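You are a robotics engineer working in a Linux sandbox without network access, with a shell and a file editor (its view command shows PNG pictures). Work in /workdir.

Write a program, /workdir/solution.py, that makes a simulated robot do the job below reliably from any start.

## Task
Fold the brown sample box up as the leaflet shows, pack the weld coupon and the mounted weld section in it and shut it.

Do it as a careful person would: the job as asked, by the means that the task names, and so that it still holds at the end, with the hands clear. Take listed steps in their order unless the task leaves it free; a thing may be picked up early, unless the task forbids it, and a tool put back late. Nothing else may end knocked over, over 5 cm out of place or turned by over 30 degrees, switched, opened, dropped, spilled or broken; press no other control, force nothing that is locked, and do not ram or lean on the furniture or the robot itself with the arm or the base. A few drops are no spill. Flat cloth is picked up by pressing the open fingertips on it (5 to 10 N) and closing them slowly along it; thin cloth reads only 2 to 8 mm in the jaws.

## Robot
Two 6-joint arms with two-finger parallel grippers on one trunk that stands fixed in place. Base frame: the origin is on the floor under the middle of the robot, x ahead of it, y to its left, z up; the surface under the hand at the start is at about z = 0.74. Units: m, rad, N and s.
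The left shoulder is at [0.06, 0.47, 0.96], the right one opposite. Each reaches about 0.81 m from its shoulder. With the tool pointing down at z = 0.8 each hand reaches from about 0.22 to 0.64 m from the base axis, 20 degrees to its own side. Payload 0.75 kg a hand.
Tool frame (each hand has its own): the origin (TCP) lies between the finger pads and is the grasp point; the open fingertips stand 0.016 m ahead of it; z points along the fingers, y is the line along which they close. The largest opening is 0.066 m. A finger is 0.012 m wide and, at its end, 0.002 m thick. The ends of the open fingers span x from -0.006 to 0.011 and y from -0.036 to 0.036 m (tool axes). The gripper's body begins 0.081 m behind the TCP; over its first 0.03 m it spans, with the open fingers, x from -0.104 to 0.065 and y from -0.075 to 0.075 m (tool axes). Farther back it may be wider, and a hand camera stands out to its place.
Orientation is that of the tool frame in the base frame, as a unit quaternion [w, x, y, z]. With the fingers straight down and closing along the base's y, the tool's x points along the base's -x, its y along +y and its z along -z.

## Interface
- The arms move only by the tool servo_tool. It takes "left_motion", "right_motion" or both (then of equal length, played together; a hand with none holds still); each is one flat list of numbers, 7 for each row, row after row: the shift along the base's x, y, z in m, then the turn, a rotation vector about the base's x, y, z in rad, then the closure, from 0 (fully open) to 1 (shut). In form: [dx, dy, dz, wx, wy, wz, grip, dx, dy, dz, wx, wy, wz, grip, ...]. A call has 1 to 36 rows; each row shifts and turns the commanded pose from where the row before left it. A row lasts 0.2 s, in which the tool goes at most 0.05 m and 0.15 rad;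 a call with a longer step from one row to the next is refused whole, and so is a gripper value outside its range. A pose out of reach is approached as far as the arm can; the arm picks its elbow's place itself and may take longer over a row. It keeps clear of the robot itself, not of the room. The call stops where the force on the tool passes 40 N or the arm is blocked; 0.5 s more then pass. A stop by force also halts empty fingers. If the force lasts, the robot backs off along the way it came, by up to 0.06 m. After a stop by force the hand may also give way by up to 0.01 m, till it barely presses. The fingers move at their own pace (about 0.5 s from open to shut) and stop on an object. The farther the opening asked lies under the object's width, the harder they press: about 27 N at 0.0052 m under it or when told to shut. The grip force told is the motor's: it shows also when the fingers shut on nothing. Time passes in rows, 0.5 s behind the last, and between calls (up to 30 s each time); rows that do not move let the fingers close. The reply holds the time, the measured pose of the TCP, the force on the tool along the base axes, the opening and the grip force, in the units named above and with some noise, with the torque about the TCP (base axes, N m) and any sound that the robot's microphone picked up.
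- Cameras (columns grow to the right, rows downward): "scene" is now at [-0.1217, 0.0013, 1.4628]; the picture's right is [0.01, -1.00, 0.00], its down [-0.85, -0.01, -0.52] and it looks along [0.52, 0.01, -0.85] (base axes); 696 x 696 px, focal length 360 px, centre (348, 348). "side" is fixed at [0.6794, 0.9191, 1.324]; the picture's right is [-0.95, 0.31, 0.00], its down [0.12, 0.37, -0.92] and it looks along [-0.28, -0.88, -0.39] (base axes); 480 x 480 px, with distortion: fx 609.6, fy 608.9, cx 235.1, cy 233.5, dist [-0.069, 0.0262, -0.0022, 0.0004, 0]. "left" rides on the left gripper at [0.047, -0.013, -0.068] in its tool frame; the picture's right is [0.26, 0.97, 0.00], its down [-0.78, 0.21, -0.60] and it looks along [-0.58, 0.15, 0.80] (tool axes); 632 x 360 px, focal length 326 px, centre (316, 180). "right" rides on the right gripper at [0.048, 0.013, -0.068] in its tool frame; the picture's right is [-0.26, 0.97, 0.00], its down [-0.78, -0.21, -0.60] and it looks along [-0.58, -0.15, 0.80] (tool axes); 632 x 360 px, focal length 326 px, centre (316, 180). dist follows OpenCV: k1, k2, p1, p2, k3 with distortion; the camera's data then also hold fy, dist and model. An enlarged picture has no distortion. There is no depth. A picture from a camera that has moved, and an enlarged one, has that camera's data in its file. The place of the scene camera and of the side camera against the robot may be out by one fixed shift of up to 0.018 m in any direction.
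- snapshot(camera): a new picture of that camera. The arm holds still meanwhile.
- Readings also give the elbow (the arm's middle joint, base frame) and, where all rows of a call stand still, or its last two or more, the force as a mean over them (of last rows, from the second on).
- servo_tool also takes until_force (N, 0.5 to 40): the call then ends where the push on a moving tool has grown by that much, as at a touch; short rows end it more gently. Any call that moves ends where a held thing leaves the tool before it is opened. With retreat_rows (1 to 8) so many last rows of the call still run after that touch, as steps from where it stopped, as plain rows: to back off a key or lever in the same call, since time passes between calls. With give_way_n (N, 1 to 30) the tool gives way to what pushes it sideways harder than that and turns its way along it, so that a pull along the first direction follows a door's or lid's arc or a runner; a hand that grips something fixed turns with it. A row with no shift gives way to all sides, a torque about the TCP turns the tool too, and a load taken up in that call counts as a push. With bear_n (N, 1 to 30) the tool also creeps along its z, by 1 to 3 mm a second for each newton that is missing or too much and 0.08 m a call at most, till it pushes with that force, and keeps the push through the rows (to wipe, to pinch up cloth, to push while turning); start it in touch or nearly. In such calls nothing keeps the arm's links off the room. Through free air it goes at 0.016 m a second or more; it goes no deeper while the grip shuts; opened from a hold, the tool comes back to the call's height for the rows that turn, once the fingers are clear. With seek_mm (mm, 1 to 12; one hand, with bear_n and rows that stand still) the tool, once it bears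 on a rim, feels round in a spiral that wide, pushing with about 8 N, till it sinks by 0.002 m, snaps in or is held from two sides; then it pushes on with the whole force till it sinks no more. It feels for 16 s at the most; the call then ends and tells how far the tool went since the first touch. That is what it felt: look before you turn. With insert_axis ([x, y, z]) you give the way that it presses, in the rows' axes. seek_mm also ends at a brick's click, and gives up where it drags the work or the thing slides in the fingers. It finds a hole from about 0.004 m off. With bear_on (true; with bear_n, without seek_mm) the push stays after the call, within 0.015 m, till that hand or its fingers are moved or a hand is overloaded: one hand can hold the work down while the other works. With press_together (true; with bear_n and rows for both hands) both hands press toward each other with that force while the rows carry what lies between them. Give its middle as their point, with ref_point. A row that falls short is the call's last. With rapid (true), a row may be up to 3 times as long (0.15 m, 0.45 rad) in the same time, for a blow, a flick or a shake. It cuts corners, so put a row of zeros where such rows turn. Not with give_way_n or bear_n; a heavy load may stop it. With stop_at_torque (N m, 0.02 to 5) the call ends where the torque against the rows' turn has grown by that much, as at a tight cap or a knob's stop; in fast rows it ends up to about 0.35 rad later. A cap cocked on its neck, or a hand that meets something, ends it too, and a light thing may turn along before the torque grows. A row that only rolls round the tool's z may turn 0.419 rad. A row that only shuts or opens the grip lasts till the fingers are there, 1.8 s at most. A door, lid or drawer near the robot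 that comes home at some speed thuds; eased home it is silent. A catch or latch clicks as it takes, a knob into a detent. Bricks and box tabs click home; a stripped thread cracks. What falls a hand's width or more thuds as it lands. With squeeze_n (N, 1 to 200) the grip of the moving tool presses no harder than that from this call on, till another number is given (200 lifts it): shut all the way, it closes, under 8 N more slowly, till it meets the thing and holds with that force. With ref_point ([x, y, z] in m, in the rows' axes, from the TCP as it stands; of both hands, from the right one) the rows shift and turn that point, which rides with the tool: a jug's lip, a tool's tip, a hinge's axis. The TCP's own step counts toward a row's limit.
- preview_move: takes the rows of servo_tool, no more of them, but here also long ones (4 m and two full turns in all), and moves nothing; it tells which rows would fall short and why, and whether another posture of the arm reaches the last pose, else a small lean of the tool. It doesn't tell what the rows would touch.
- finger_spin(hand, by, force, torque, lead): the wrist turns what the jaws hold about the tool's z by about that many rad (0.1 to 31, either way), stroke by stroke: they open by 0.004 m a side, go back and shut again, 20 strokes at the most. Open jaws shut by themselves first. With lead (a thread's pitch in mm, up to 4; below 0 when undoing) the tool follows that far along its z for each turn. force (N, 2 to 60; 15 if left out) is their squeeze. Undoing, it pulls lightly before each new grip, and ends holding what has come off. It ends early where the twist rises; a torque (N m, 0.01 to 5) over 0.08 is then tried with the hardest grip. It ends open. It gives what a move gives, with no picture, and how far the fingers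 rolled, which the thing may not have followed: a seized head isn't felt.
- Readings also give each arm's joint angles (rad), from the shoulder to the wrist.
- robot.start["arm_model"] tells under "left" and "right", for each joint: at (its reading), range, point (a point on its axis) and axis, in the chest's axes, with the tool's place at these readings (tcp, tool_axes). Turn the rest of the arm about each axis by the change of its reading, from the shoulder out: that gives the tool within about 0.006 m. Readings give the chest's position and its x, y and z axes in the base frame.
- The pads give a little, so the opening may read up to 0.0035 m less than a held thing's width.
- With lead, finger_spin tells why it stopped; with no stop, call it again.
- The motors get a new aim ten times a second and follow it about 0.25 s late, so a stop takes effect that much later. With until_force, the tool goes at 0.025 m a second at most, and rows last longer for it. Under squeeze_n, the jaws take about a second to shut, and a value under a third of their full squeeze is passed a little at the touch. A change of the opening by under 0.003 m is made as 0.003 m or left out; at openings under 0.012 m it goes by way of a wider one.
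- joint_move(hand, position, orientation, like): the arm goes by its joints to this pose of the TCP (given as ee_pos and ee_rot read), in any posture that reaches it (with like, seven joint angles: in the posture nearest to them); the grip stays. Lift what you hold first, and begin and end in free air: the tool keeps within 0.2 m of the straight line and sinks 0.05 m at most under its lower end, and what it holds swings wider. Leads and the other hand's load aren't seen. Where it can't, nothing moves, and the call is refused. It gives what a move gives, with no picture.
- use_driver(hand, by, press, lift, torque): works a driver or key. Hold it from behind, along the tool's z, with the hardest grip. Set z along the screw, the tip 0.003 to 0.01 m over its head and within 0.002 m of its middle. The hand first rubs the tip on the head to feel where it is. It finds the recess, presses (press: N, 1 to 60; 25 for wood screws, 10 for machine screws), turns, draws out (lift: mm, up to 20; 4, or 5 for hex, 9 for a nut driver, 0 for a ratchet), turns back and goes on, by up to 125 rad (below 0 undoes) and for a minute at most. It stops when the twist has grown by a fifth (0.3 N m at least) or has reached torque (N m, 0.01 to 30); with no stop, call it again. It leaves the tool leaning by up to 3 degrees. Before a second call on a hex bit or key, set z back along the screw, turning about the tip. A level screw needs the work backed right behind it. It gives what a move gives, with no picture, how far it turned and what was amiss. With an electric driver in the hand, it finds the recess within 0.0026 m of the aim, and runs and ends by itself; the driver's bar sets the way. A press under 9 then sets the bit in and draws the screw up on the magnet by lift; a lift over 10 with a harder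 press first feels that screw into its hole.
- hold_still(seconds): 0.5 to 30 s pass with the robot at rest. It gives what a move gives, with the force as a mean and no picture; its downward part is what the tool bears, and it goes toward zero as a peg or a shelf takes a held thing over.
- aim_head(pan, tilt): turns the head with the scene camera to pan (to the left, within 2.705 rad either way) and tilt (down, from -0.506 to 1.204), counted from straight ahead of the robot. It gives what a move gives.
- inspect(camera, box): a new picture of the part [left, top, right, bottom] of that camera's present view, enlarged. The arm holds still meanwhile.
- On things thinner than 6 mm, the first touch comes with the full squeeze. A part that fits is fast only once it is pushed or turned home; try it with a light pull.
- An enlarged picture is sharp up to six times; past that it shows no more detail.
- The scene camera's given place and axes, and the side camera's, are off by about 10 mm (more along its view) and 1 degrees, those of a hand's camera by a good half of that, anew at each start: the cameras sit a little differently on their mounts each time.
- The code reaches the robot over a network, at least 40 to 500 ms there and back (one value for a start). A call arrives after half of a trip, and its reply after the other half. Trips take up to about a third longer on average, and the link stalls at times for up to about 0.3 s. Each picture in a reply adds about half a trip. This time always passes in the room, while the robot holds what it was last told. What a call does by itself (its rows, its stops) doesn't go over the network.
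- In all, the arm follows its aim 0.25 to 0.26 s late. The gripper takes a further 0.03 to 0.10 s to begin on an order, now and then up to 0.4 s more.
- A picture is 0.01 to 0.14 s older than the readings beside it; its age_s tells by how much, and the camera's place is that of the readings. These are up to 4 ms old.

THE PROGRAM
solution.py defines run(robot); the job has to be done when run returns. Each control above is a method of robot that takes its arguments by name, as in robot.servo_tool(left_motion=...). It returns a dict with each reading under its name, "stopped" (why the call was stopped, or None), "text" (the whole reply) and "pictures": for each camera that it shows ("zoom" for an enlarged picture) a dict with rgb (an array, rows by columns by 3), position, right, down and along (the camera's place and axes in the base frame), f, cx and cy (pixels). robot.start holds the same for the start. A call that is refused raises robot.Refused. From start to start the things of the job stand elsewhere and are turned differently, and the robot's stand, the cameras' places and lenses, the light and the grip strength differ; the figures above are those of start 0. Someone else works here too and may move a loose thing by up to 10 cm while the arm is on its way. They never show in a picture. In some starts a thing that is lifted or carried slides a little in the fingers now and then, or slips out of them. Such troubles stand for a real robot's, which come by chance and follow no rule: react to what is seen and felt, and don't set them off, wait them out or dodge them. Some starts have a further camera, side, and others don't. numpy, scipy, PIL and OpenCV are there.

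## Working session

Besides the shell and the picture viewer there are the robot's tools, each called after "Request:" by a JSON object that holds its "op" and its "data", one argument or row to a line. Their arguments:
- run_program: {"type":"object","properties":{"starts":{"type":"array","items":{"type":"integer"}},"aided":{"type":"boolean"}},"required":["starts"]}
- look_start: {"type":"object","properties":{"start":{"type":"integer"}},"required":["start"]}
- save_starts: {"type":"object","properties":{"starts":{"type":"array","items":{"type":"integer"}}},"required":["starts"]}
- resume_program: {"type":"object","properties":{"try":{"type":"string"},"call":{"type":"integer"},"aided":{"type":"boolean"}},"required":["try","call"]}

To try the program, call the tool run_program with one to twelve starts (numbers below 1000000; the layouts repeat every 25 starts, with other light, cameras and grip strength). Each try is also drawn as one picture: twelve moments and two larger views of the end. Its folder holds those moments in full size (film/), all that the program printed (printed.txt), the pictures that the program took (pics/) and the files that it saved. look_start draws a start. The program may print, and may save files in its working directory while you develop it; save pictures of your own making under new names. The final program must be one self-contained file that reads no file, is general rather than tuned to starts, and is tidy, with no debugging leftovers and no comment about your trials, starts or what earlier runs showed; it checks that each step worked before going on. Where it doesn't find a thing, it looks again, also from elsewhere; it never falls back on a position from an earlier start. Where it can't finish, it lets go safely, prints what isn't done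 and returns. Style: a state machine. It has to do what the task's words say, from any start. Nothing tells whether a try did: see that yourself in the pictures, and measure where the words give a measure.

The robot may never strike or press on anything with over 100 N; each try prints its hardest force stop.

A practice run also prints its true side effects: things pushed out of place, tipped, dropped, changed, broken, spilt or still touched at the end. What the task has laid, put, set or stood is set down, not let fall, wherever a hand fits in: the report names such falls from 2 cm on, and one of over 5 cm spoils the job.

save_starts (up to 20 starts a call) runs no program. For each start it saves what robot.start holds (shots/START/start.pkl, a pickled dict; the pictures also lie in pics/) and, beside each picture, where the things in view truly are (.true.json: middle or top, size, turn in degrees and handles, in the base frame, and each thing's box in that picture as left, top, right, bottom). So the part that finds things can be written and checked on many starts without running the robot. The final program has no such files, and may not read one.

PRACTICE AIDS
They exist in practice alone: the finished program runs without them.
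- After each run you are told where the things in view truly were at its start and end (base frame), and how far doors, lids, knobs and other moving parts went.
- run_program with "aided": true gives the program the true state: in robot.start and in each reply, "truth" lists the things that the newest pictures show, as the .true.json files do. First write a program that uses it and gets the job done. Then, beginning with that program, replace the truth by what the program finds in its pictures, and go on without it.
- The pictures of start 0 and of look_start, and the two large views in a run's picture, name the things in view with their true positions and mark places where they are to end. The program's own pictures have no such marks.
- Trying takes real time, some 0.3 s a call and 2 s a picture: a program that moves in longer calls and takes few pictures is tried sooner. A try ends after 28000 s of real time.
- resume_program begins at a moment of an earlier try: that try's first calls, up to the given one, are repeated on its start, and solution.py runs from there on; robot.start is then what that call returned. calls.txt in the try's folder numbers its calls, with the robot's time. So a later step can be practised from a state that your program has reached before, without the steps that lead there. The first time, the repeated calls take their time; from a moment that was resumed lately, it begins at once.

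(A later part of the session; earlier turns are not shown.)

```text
truly, at the start (base frame, m): brown sample box middle [0.415, -0.026, 0.741], turned 151.0 degrees; weld coupon middle [0.415, 0.284, 0.749], turned -66.0 degrees; brown sample box inside top [0.414, -0.028, 0.743], turned 151.0 degrees; mounted weld section middle [0.552, 0.219, 0.749], turned -41.0 degrees; brown sample box right back ear middle [0.263, -0.061, 0.741], turned to 0.0 degrees (shut 90.0, open 0.0); brown sample box right side middle [0.314, 0.031, 0.741], turned to 0.0 degrees (shut 90.0, open 0.0); brown sample box right front ear middle [0.367, 0.124, 0.741], turned to -0.0 degrees (shut 90.0, open 0.0); brown sample box back wall middle [0.363, -0.118, 0.741], turned to -0.0 degrees (shut 90.0, open 0.0); brown sample box right lid wing middle [0.22, -0.157, 0.741], turned to 0.0 degrees (shut 90.0, open 0.0); brown sample box lid middle [0.314, -0.206, 0.741], turned to -0.0 degrees (shut 90.0, open 0.0); brown sample box wall top middle [0.481, 0.09, 0.741], turned to -0.0 degrees (shut 90.0, open 0.0); brown sample box front wall middle [0.467, 0.066, 0.741], turned to -0.0 degrees (shut 90.0, open 0.0); brown sample box inner wall middle [0.494, 0.113, 0.741], turned to -0.0 degrees (shut 90.0, open 0.0); brown sample box left back ear middle [0.464, -0.175, 0.741], turned to 0.0 degrees (shut 90.0, open 0.0); brown sample box left side middle [0.516, -0.083, 0.741], turned to 0.0 degrees (shut 90.0, open 0.0); brown sample box lid flap middle [0.267, -0.289, 0.741], turned to 0.0 degrees (shut 90.0, open 0.0)
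truly, at the end (base frame, m): brown sample box middle [0.292, -0.251, 0.792], turned -178.0 degrees; weld coupon middle [0.415, 0.284, 0.749], turned -66.0 degrees; brown sample box inside top [0.291, -0.252, 0.794], turned -178.0 degrees; mounted weld section middle [0.552, 0.219, 0.749], turned -41.0 degrees; brown sample box lid flap middle [0.249, -0.454, 0.999], turned to -0.7 degrees (shut 90.0, open 0.0); brown sample box lid middle [0.266, -0.402, 0.92], turned to 16.3 degrees (shut 90.0, open 0.0); brown sample box left lid wing middle [0.345, -0.386, 0.951], turned to 96.0 degrees (shut 90.0, open 0.0); brown sample box right lid wing middle [0.163, -0.407, 0.898], turned to 1.9 degrees (shut 90.0, open 0.0); brown sample box back wall middle [0.283, -0.344, 0.841], turned to 17.5 degrees (shut 90.0, open 0.0); brown sample box left back ear middle [0.344, -0.313, 0.862], turned to 84.9 degrees (shut 90.0, open 0.0); brown sample box right back ear middle [0.218, -0.317, 0.831], turned to 84.2 degrees (shut 90.0, open 0.0); brown sample box left side middle [0.376, -0.238, 0.835], turned to 88.7 degrees (shut 90.0, open 0.0); brown sample box right side middle [0.197, -0.244, 0.792], turned to 89.9 degrees (shut 90.0, open 0.0); brown sample box wall top middle [0.286, -0.16, 0.804], turned to 80.2 degrees (shut 90.0, open 0.0); brown sample box inner wall middle [0.291, -0.172, 0.785], turned to 98.8 degrees (shut 90.0, open 0.0); brown sample box left front ear middle [0.353, -0.167, 0.797], turned to 89.6 degrees (shut 90.0, open 0.0)
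truly, parts that move: brown sample box right back ear turns from 90 (shut) to 0 (open) degrees: 0 at the start, -62.1 to 146.4 on the way, 84.2 at the end; brown sample box right side turns from 90 (shut) to 0 (open) degrees: 0 at the start, 0 to 155.7 on the way, 89.9 at the end; brown sample box right front ear turns from 90 (shut) to 0 (open) degrees: -0 at the start, -62.1 to 151.4 on the way, 89.6 at the end; brown sample box back wall turns from 90 (shut) to 0 (open) degrees: -0 at the start, -2.6 to 49.6 on the way, 17.5 at the end; brown sample box right lid wing turns from 90 (shut) to 0 (open) degrees: 0 at the start, 0 to 1.9 on the way, 1.9 at the end; brown sample box lid turns from 90 (shut) to 0 (open) degrees: -0 at the start, -0 to 58.9 on the way, 16.3 at the end; brown sample box wall top turns from 90 (shut) to 0 (open) degrees: -0 at the start, -0.1 to 98.5 on the way, 80.2 at the end; brown sample box front wall turns from 90 (shut) to 0 (open) degrees: -0 at the start, -0 to 90.9 on the way, 89.5 at the end
flap: stopped in row 3 (left hand): the force on the tool passed its limit at 45 N (the readings are from after the stop); the commanded pose is now the measured one
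look: the box is not to be made out
look: the box is not to be made out
look: the box is not to be made out
look: the box is not to be made out
look: the box is not to be made out
look: the box is not to be made out
look: the box is not to be made out
look: the box is not to be made out
look: the box is not to be made out
look: the box is not to be made out
look: the box is not to be made out
look: the box is not to be made out
look: the box is not to be made out
cannot go on: 'recover' has been tried 12 times
not done: fold the right wing, fold the flap, pack the mounted weld section, pack the weld coupon, shut the box

start 244: the program ran to its end; ended at 2029 s after 889 calls; force stops 0; side effects: none; picture: runs/073_start244/film.png
truly, at the start (base frame, m): brown sample box middle [0.373, -0.007, 0.741], turned 144.0 degrees; weld coupon middle [0.418, 0.223, 0.749], turned 0.0 degrees; brown sample box inside top [0.372, -0.009, 0.743], turned 144.0 degrees; mounted weld section middle [0.48, 0.296, 0.749], turned 20.0 degrees; brown sample box back wall middle [0.31, -0.092, 0.741], turned to -0.0 degrees (shut 90.0, open 0.0); brown sample box left back ear middle [0.403, -0.161, 0.741], turned to 0.0 degrees (shut 90.0, open 0.0); brown sample box left side middle [0.466, -0.076, 0.741], turned to 0.0 degrees (shut 90.0, open 0.0); brown sample box lid middle [0.25, -0.173, 0.741], turned to -0.0 degrees (shut 90.0, open 0.0); brown sample box right back ear middle [0.218, -0.023, 0.741], turned to 0.0 degrees (shut 90.0, open 0.0); brown sample box right side middle [0.28, 0.061, 0.741], turned to 0.0 degrees (shut 90.0, open 0.0); brown sample box left lid wing middle [0.333, -0.238, 0.741], turned to 0.0 degrees (shut 90.0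, open 0.0); brown sample box front wall middle [0.436, 0.078, 0.741], turned to -0.0 degrees (shut 90.0, open 0.0); brown sample box inner wall middle [0.468, 0.121, 0.741], turned to -0.0 degrees (shut 90.0, open 0.0); brown sample box right front ear middle [0.344, 0.148, 0.741], turned to -0.0 degrees (shut 90.0, open 0.0); brown sample box right lid wing middle [0.164, -0.113, 0.741], turned to 0.0 degrees (shut 90.0, open 0.0); brown sample box left front ear middle [0.53, 0.01, 0.741], turned to -0.0 degrees (shut 90.0, open 0.0)
truly, at the end (base frame, m): brown sample box middle [0.426, 0.003, 0.741], turned 24.0 degrees; weld coupon middle [0.441, 0.048, 0.752], turned 23.0 degrees; brown sample box inside top [0.426, 0.004, 0.743], turned 24.0 degrees; mounted weld section middle [0.475, -0.003, 0.752], turned -138.0 degrees; brown sample box left front ear middle [0.401, -0.094, 0.766], turned to 89.6 degrees (shut 90.0, open 0.0)
truly, parts that move: brown sample box back wall turns from 90 (shut) to 0 (open) degrees: -0 at the start, -2.7 to 90.5 on the way, 87.5 at the end; brown sample box left back ear turns from 90 (shut) to 0 (open) degrees: 0 at the start, -74.2 to 146.8 on the way, 89.4 at the end; brown sample box left side turns from 90 (shut) to 0 (open) degrees: 0 at the start, -0.1 to 159.6 on the way, 89.5 at the end; brown sample box lid turns from 90 (shut) to 0 (open) degrees: -0 at the start, -0 to 93.8 on the way, 93.7 at the end; brown sample box right back ear turns from 90 (shut) to 0 (open) degrees: 0 at the start, -71.8 to 139.7 on the way, 89.4 at the end; brown sample box right side turns from 90 (shut) to 0 (open) degrees: 0 at the start, 0 to 158.9 on the way, 89.2 at the end; brown sample box left lid wing turns from 90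 (shut) to 0 (open) degrees: 0 at the start, 0 to 169.7 on the way, 96.3 at the end; brown sample box front wall turns from 90 (shut) to 0 (open) degrees: -0 at the start, -0.1 to 90.7 on the way, 89.4 at the end
weld coupon: stopped in row 6 (left hand): the held thing left the tool; the commanded pose is now the measured one
done: the box is folded, packed and shut

start 245: the program ran to its end; ended at 1708 s after 816 calls; force stops 0; side effects: none; picture: runs/073_start245/film.png
truly, at the start (base frame, m): brown sample box middle [0.378, -0.14, 0.741], turned 128.0 degrees; weld coupon middle [0.557, 0.194, 0.749], turned 22.0 degrees; brown sample box inside top [0.377, -0.141, 0.743], turned 128.0 degrees; mounted weld section middle [0.592, 0.088, 0.749], turned 29.0 degrees; brown sample box right side middle [0.307, -0.049, 0.741], turned to 0.0 degrees (shut 90.0, open 0.0); brown sample box back wall middle [0.294, -0.205, 0.741], turned to -0.0 degrees (shut 90.0, open 0.0); brown sample box right back ear middle [0.224, -0.113, 0.741], turned to 0.0 degrees (shut 90.0, open 0.0); brown sample box front wall middle [0.461, -0.075, 0.741], turned to -0.0 degrees (shut 90.0, open 0.0); brown sample box right front ear middle [0.391, 0.017, 0.741], turned to -0.0 degrees (shut 90.0, open 0.0); brown sample box wall top middle [0.483, -0.058, 0.741], turned to -0.0 degrees (shut 90.0, open 0.0); brown sample box left side middle [0.449, -0.231, 0.741], turned to 0.0 degrees (shut 90.0, open 0.0); brown sample box left back ear middle [0.366, -0.295, 0.741], turned to 0.0 degrees (shut 90.0, open 0.0); brown sample box lid middle [0.215, -0.267, 0.741], turned to 0.0 degrees (shut 90.0, open 0.0); brown sample box inner wall middle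 [0.504, -0.041, 0.741], turned to 0.0 degrees (shut 90.0, open 0.0); brown sample box right lid wing middle [0.148, -0.185, 0.741], turned to 0.0 degrees (shut 90.0, open 0.0); brown sample box left front ear middle [0.534, -0.165, 0.741], turned to -0.0 degrees (shut 90.0, open 0.0)
truly, at the end (base frame, m): brown sample box middle [0.444, -0.002, 0.741], turned 15.0 degrees; weld coupon middle [0.41, 0.024, 0.752], turned -165.0 degrees; brown sample box inside top [0.444, 0.0, 0.743], turned 15.0 degrees; mounted weld section middle [0.479, 0.043, 0.752], turned 45.0 degrees; brown sample box left front ear middle [0.405, -0.094, 0.766], turned to 89.6 degrees (shut 90.0, open 0.0)
truly, parts that move: brown sample box right side turns from 90 (shut) to 0 (open) degrees: 0 at the start, 0 to 155.8 on the way, 89.8 at the end; brown sample box back wall turns from 90 (shut) to 0 (open) degrees: -0 at the start, -2.6 to 90.5 on the way, 87.5 at the end; brown sample box right back ear turns from 90 (shut) to 0 (open) degrees: 0 at the start, -62 to 146.2 on the way, 89.4 at the end; brown sample box front wall turns from 90 (shut) to 0 (open) degrees: -0 at the start, -0.1 to 90.7 on the way, 89.4 at the end; brown sample box right front ear turns from 90 (shut) to 0 (open) degrees: -0 at the start, -62 to 154.2 on the way, 89.6 at the end; brown sample box wall top turns from 90 (shut) to 0 (open) degrees: -0 at the start, -0.1 to 98.6 on the way, 94.8 at the end; brown sample box left side turns from 90 (shut) to 0 (open) degrees: 0 at the start, 0 to 159.6 on the way, 90 at the end; brown sample box left back ear turns from 90 (shut) to 0 (open) degrees: 0 at the start, -73.9 to 148.6 on the way, 89.4 at the end
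done: the box is folded, packed and shut

start 246: the program ran to its end; ended at 1575 s after 756 calls; force stops 1, the hardest at 40 N; side effects: none; picture: runs/073_start246/film.png
truly, at the start (base frame, m): brown sample box middle [0.373, -0.007, 0.741], turned -156.0 degrees; weld coupon middle [0.309, 0.227, 0.749], turned 5.0 degrees; brown sample box inside top [0.373, -0.009, 0.743], turned -156.0 degrees; mounted weld section middle [0.432, 0.24, 0.749], turned 84.0 degrees; brown sample box right back ear middle [0.31, -0.15, 0.741], turned to 0.0 degrees (shut 90.0, open 0.0); brown sample box back wall middle [0.415, -0.104, 0.741], turned to -0.0 degrees (shut 90.0, open 0.0); brown sample box right side middle [0.267, -0.054, 0.741], turned to 0.0 degrees (shut 90.0, open 0.0); brown sample box right lid wing middle [0.361, -0.241, 0.741], turned to 0.0 degrees (shut 90.0, open 0.0); brown sample box lid middle [0.456, -0.196, 0.741], turned to 0.0 degrees (shut 90.0, open 0.0); brown sample box right front ear middle [0.223, 0.044, 0.741], turned to -0.0 degrees (shut 90.0, open 0.0); brown sample box left back ear middle [0.521, -0.056, 0.741], turned to 0.0 degrees (shut 90.0, open 0.0); brown sample box front wall middle [0.33, 0.09, 0.741], turned to -0.0 degrees (shut 90.0, open 0.0); brown sample box left side middle [0.478, 0.04, 0.741], turned to 0.0 degrees (shut 90.0, open 0.0); brown sample box wall top middle [0.319, 0.115, 0.741], turned to -0.0 degrees (shut 90.0, open 0.0); brown sample box left lid wing middle [0.554, -0.156, 0.741], turned to 0.0 degrees (shut 90.0, open 0.0); brown sample box inner wall middle [0.308, 0.139, 0.741], turned to 0.0 degrees (shut 90.0, open 0.0)
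truly, at the end (base frame, m): brown sample box middle [0.35, 0.004, 0.741], turned -7.0 degrees; weld coupon middle [0.325, 0.018, 0.752], turned 52.0 degrees; brown sample box inside top [0.35, 0.006, 0.743], turned -7.0 degrees; mounted weld section middle [0.401, 0.032, 0.752], turned 46.0 degrees; brown sample box left back ear middle [0.296, 0.09, 0.766], turned to 89.4 degrees (shut 90.0, open 0.0); brown sample box wall top middle [0.34, -0.074, 0.789], turned to 94.9 degrees (shut 90.0, open 0.0); brown sample box back wall middle [0.361, 0.086, 0.766], turned to 87.4 degrees (shut 90.0, open 0.0); brown sample box front wall middle [0.34, -0.077, 0.766], turned to 89.4 degrees (shut 90.0, open 0.0); brown sample box left front ear middle [0.278, -0.066, 0.766], turned to 89.6 degrees (shut 90.0, open 0.0); brown sample box inner wall middle [0.341, -0.07, 0.765], turned to 84.3 degrees (shut 90.0, open 0.0); brown sample box lid flap middle [0.341, -0.066, 0.768], turned to 86.2 degrees (shut 90.0, open 0.0)
truly, parts that move: brown sample box right back ear turns from 90 (shut) to 0 (open) degrees: 0 at the start, -49.4 to 148.4 on the way, 89.4 at the end; brown sample box back wall turns from 90 (shut) to 0 (open) degrees: -0 at the start, -2.6 to 90.5 on the way, 87.4 at the end; brown sample box right side turns from 90 (shut) to 0 (open) degrees: 0 at the start, 0 to 152.2 on the way, 89.6 at the end; brown sample box right lid wing turns from 90 (shut) to 0 (open) degrees: 0 at the start, 0 to 166.3 on the way, 95.1 at the end; brown sample box lid turns from 90 (shut) to 0 (open) degrees: 0 at the start, 0 to 93.4 on the way, 93.4 at the end; brown sample box right front ear turns from 90 (shut) to 0 (open) degrees: -0 at the start, -83.6 to -0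 on the way, -70.5 at the end; brown sample box left back ear turns from 90 (shut) to 0 (open) degrees: 0 at the start, -76.2 to 143 on the way, 89.4 at the end; brown sample box front wall turns from 90 (shut) to 0 (open) degrees: -0 at the start, -0 to 91.4 on the way, 89.4 at the end
right side: stopped in row 2 (left hand): the force on the tool passed its limit at 40 N (the readings are from after the stop); the commanded pose is now the measured one
done: the box is folded, packed and shut

start 247: the program ran to its end; ended at 1580 s after 784 calls; force stops 0; side effects: none; picture: runs/073_start247/film.png
truly, at the start (base frame, m): brown sample box middle [0.308, 0.005, 0.741], turned 160.0 degrees; weld coupon middle [0.266, 0.298, 0.749], turned -58.0 degrees; brown sample box inside top [0.307, 0.004, 0.743], turned 160.0 degrees; mounted weld section middle [0.561, 0.234, 0.749], turned -172.0 degrees; brown sample box left side middle [0.416, -0.035, 0.741], turned to 0.0 degrees (shut 90.0, open 0.0); brown sample box left back ear middle [0.379, -0.133, 0.741], turned to 0.0 degrees (shut 90.0, open 0.0); brown sample box back wall middle [0.271, -0.094, 0.741], turned to -0.0 degrees (shut 90.0, open 0.0); brown sample box front wall middle [0.345, 0.105, 0.741], turned to -0.0 degrees (shut 90.0, open 0.0); brown sample box left front ear middle [0.454, 0.066, 0.741], turned to -0.0 degrees (shut 90.0, open 0.0); brown sample box wall top middle [0.355, 0.13, 0.741], turned to -0.0 degrees (shut 90.0, open 0.0); brown sample box right side middle [0.2, 0.046, 0.741], turned to 0.0 degrees (shut 90.0, open 0.0); brown sample box inner wall middle [0.364, 0.155, 0.741], turned to -0.0 degrees (shut 90.0, open 0.0); brown sample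 box left lid wing middle [0.334, -0.228, 0.741], turned to 0.0 degrees (shut 90.0, open 0.0); brown sample box lid middle [0.236, -0.188, 0.741], turned to -0.0 degrees (shut 90.0, open 0.0); brown sample box right front ear middle [0.237, 0.146, 0.741], turned to -0.0 degrees (shut 90.0, open 0.0); brown sample box lid flap middle [0.202, -0.278, 0.741], turned to 0.0 degrees (shut 90.0, open 0.0)
truly, at the end (base frame, m): brown sample box middle [0.365, 0.041, 0.741], turned -175.0 degrees; weld coupon middle [0.395, 0.032, 0.752], turned 126.0 degrees; brown sample box inside top [0.365, 0.04, 0.743], turned -175.0 degrees; mounted weld section middle [0.321, -0.001, 0.752], turned 44.0 degrees; brown sample box wall top middle [0.358, 0.12, 0.789], turned to 92.0 degrees (shut 90.0, open 0.0); brown sample box right front ear middle [0.296, 0.114, 0.766], turned to 89.6 degrees (shut 90.0, open 0.0); brown sample box front wall middle [0.358, 0.123, 0.766], turned to 89.4 degrees (shut 90.0, open 0.0); brown sample box inner wall middle [0.358, 0.116, 0.766], turned to 87.2 degrees (shut 90.0, open 0.0); brown sample box lid flap middle [0.359, 0.111, 0.765], turned to 85.5 degrees (shut 90.0, open 0.0); brown sample box left front ear middle [0.42, 0.125, 0.766], turned to 89.6 degrees (shut 90.0, open 0.0)
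truly, parts that move: brown sample box left side turns from 90 (shut) to 0 (open) degrees: 0 at the start, 0 to 159.1 on the way, 89.3 at the end; brown sample box left back ear turns from 90 (shut) to 0 (open) degrees: 0 at the start, -72.8 to 146.2 on the way, 89.4 at the end; brown sample box back wall turns from 90 (shut) to 0 (open) degrees: -0 at the start, -2.7 to 90.5 on the way, 87.5 at the end; brown sample box front wall turns from 90 (shut) to 0 (open) degrees: -0 at the start, -0 to 90.8 on the way, 89.4 at the end; brown sample box left front ear turns from 90 (shut) to 0 (open) degrees: -0 at the start, -72.8 to 155.1 on the way, 89.6 at the end; brown sample box wall top turns from 90 (shut) to 0 (open) degrees: -0 at the start, -0.1 to 98.1 on the way, 92 at the end; brown sample box right side turns from 90 (shut) to 0 (open) degrees: 0 at the start, 0 to 147.4 on the way, 89.5 at the end; brown sample box inner wall turns from 90 (shut) to 0 (open) degrees: -0 at the start, -0 to 109.4 on the way, 87.2 at the end
done: the box is folded, packed and shut

start 248: the program ran to its end; ended at 1565 s after 765 calls; force stops 0; side effects: none; picture: runs/073_start248/film.png
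truly, at the start (base frame, m): brown sample box middle [0.353, -0.002, 0.741], turned -166.0 degrees; weld coupon middle [0.408, 0.263, 0.749], turned -159.0 degrees; brown sample box inside top [0.354, -0.003, 0.743], turned -166.0 degrees; mounted weld section middle [0.501, 0.241, 0.749], turned -51.0 degrees; brown sample box left front ear middle [0.439, 0.131, 0.741], turned to -0.0 degrees (shut 90.0, open 0.0); brown sample box inner wall middle [0.314, 0.153, 0.741], turned to 0.0 degrees (shut 90.0, open 0.0); brown sample box back wall middle [0.379, -0.104, 0.741], turned to -0.0 degrees (shut 90.0, open 0.0); brown sample box wall top middle [0.32, 0.127, 0.741], turned to -0.0 degrees (shut 90.0, open 0.0); brown sample box right back ear middle [0.267, -0.132, 0.741], turned to 0.0 degrees (shut 90.0, open 0.0); brown sample box front wall middle [0.327, 0.101, 0.741], turned to -0.0 degrees (shut 90.0, open 0.0); brown sample box right side middle [0.241, -0.03, 0.741], turned to 0.0 degrees (shut 90.0, open 0.0); brown sample box lid middle [0.404, -0.202, 0.741], turned to 0.0 degrees (shut 90.0, open 0.0); brown sample box left back ear middle [0.491, -0.075, 0.741], turned to 0.0 degrees (shut 90.0, open 0.0); brown sample box right lid wing middle [0.303, -0.231, 0.741], turned to 0.0 degrees (shut 90.0, open 0.0); brown sample box left side middle [0.465, 0.027, 0.741], turned to 0.0 degrees (shut 90.0, open 0.0); brown sample box left lid wing middle [0.507, -0.179, 0.741], turned to 0.0 degrees (shut 90.0, open 0.0)
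truly, at the end (base frame, m): brown sample box middle [0.362, -0.054, 0.741], turned -7.0 degrees; weld coupon middle [0.331, -0.038, 0.752], turned -127.0 degrees; brown sample box inside top [0.362, -0.052, 0.743], turned -7.0 degrees; mounted weld section middle [0.412, -0.024, 0.752], turned 35.0 degrees; brown sample box wall top middle [0.352, -0.132, 0.789], turned to 94.5 degrees (shut 90.0, open 0.0); brown sample box front wall middle [0.352, -0.135, 0.766], turned to 89.4 degrees (shut 90.0, open 0.0); brown sample box left front ear middle [0.291, -0.124, 0.766], turned to 89.6 degrees (shut 90.0, open 0.0); brown sample box inner wall middle [0.353, -0.128, 0.765], turned to 84.6 degrees (shut 90.0, open 0.0); brown sample box lid flap middle [0.353, -0.123, 0.763], turned to 84.8 degrees (shut 90.0, open 0.0); brown sample box right front ear middle [0.414, -0.139, 0.766], turned to 89.6 degrees (shut 90.0, open 0.0)
truly, parts that move: brown sample box left front ear turns from 90 (shut) to 0 (open) degrees: -0 at the start, -75.6 to 149.9 on the way, 89.6 at the end; brown sample box inner wall turns from 90 (shut) to 0 (open) degrees: 0 at the start, 0 to 109.6 on the way, 84.6 at the end; brown sample box back wall turns from 90 (shut) to 0 (open) degrees: -0 at the start, -2.6 to 90.5 on the way, 87.6 at the end; brown sample box wall top turns from 90 (shut) to 0 (open) degrees: -0 at the start, -0.1 to 98.5 on the way, 94.5 at the end; brown sample box right back ear turns from 90 (shut) to 0 (open) degrees: 0 at the start, -34.6 to 145.9 on the way, 89.4 at the end; brown sample box front wall turns from 90 (shut) to 0 (open) degrees: -0 at the start, -0.6 to 90.7 on the way, 89.4 at the end; brown sample box right side turns from 90 (shut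) to 0 (open) degrees: 0 at the start, 0 to 148.4 on the way, 89.8 at the end; brown sample box lid turns from 90 (shut) to 0 (open) degrees: 0 at the start, 0 to 94.9 on the way, 94.9 at the end
done: the box is folded, packed and shut
```

```bash
cd /workdir; cat dev/mk.sh; ls dev; grep -n "^class \|^def " solution.py | head -200
```

```text
#!/bin/bash
cd /workdir/dev; cat [a-j]_*.py "$@" > ../solution.py; python3 -m py_compile ../solution.py
a_geo.py
b_arm.py
base.py
c_plan.py
cal.py
d_ops.py
data.py
dbg.py
e13.py
e14.py
e15.py
e_see.py
ed.py
f_room.py
fake.py
fing.py
fk.sh
g_cal.py
h_box.py
i_eyes.py
j_main.py
kin.py
last.sh
lib.py
mk.sh
mkres.py
mkres2.py
mont.py
old
out.txt
p1.py
p2.py
pnp.py
rooms.pkl
rooms2.pkl
scan.py
scan.sh
sum.py
t_box.py
t_cal.py
t_chg.py
t_col.py
t_eyes.py
t_hov.py
t_item.py
t_mar.py
t_plan.py
t_roll.py
t_room.py
t_ser.py
t_v.py
t_v2.py
t_v3.py
t_vp.py
t_wr.py
t_wr2.py
t_wr3.py
tools.py
top.py
why.py
x_cmp.py
x_common.py
x_exp.py
x_fake.py
x_resume.py
x_tmp.py
x_truth.py
33:def unit(v):
38:def rot(v):
42:def rotvec(R):
46:def turn(axis, angle):
56:def frame(z, y):
63:def wrap(angle):
67:def other(hand):
71:def outline_points(corners, step):
77:def thinned(points, cell):
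81:class Solid:
124:def fingertip(side, grip):
129:def finger_points(side, grip):
133:def hand_points(grip):
137:def hand_corners(grip):
141:def finger_gap(side, grip, points):
145:def palm_gap(points):
149:def hand_gap(grip, points):
154:def forward(hand, q):
167:def inverse(hand, p, R):
180:def jacobian(hand, q, point):
185:def strain(q):
201:class Panel:
222:def make_panels():
253:class Box:
313:def spot(x, y, z=2.8):
318:def flat(x, y, z=1.4):
323:class Place:
352:class Item:
378:def weight_torque(hand, q):
386:def joint_steps(corners):
391:def truly(hand, faults, p, R):
399:def as_read(hand, faults, p, R):
407:class Trouble(Exception):
411:class Arm:
512:class Body:
570:def tool_directions(tilts, step=15):
579:def any_roll(directions, step=30):
584:def overhang(R, side):
590:def crowding(gap, wanted):
594:def forearm(hand, q):
598:class Room:
615:class Stroke:
629:class Choices:
702:class Plan:
708:class Job:
797:def arms_clear(joints, room):
803:class Routes:
862:class Hands(Body):
1029:def pressing(routes, boxes, touched=("floor", "lid", "back wall"), orientations=PRESSING):
1035:def lifting_orientations(out):
1045:def ramp_orientations(axis, inward, least):
1056:class Slide(Job):
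1075:class Drag(Slide):
1106:class Carry(Slide):
1131:def sliding(box, room, way):
1143:class RaiseLid(Job):
1177:class FoldOver(Job):
1237:class FoldEar(Job):
1268:def rock_home(hands, hand, upright, foot):
1283:def behind_the_front(box):
1293:class Roll(Job):
1320:class RollFront(Roll):
1346:class RollAgain(Roll):
1366:class RockTabs(Job):
1381:class PressTabs(Job):
1396:class Crimp(Job):
1435:class CreaseBack(Job):
1468:class Shut(Job):
1525:class Transfer(Job):
1616:def packing(box, item, loose):
1628:class Nudge(Job):
1662:def blurred(image, sigma):
1666:def sample(image, uv):
1674:class View:
1706:def make_rims(step=0.005):
1723:def hits(frames, eye, points):
1734:class Outline:
1780:def silhouette(view, box, scale, border=0):
1788:def robust_step(J, miss, sure, spread, prior, moved):
1805:def cover(mask, view, points, value=1):
1813:def hide_robot(view, arms):
1824:def backdrop(view, room):
1832:class Plane:
1866:def rectangle(xs, ys):
1870:class Colours:
1897:def find_blank(plane, colours):
1905:def find_leaflet(plane, colours):
1918:def find_table(plane, colours, place):
1937:def ring(inner, outer):
1942:def item_layers(name, plane, colours):
1955:def find_item(name, view, colours, room, near=None):
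1969:def vacant(item, view, colours, box):
1978:def align(item, view, colours):
2006:def finger_mask(pictures):
2016:def fit_mount(view, reading, mask):
2041:def shift_onto_card(view, box, card, reach, scale=4):
2049:def locate_camera(view, blank, reaches):
2064:class Sighting:
2096:def faults_of(hand, x):
2100:def adjust(sightings, x):
2112:def viewpoints(hand, place, room, count=8):
2139:def held(box, name):
2144:def stays(box):
2149:def hangs_on(name, crease):
2156:class Fit:
2250:def hypotheses(before, after, latched):
2257:def guesses_along(way):
2268:class Eyes:
2431:def folding(box, name, top, hold=8):
2437:def rolling(box):
2441:def both(part, least, job, *arguments):
2457:class Stuck(Exception):
2461:class Packer:
2685:def run(robot):
```

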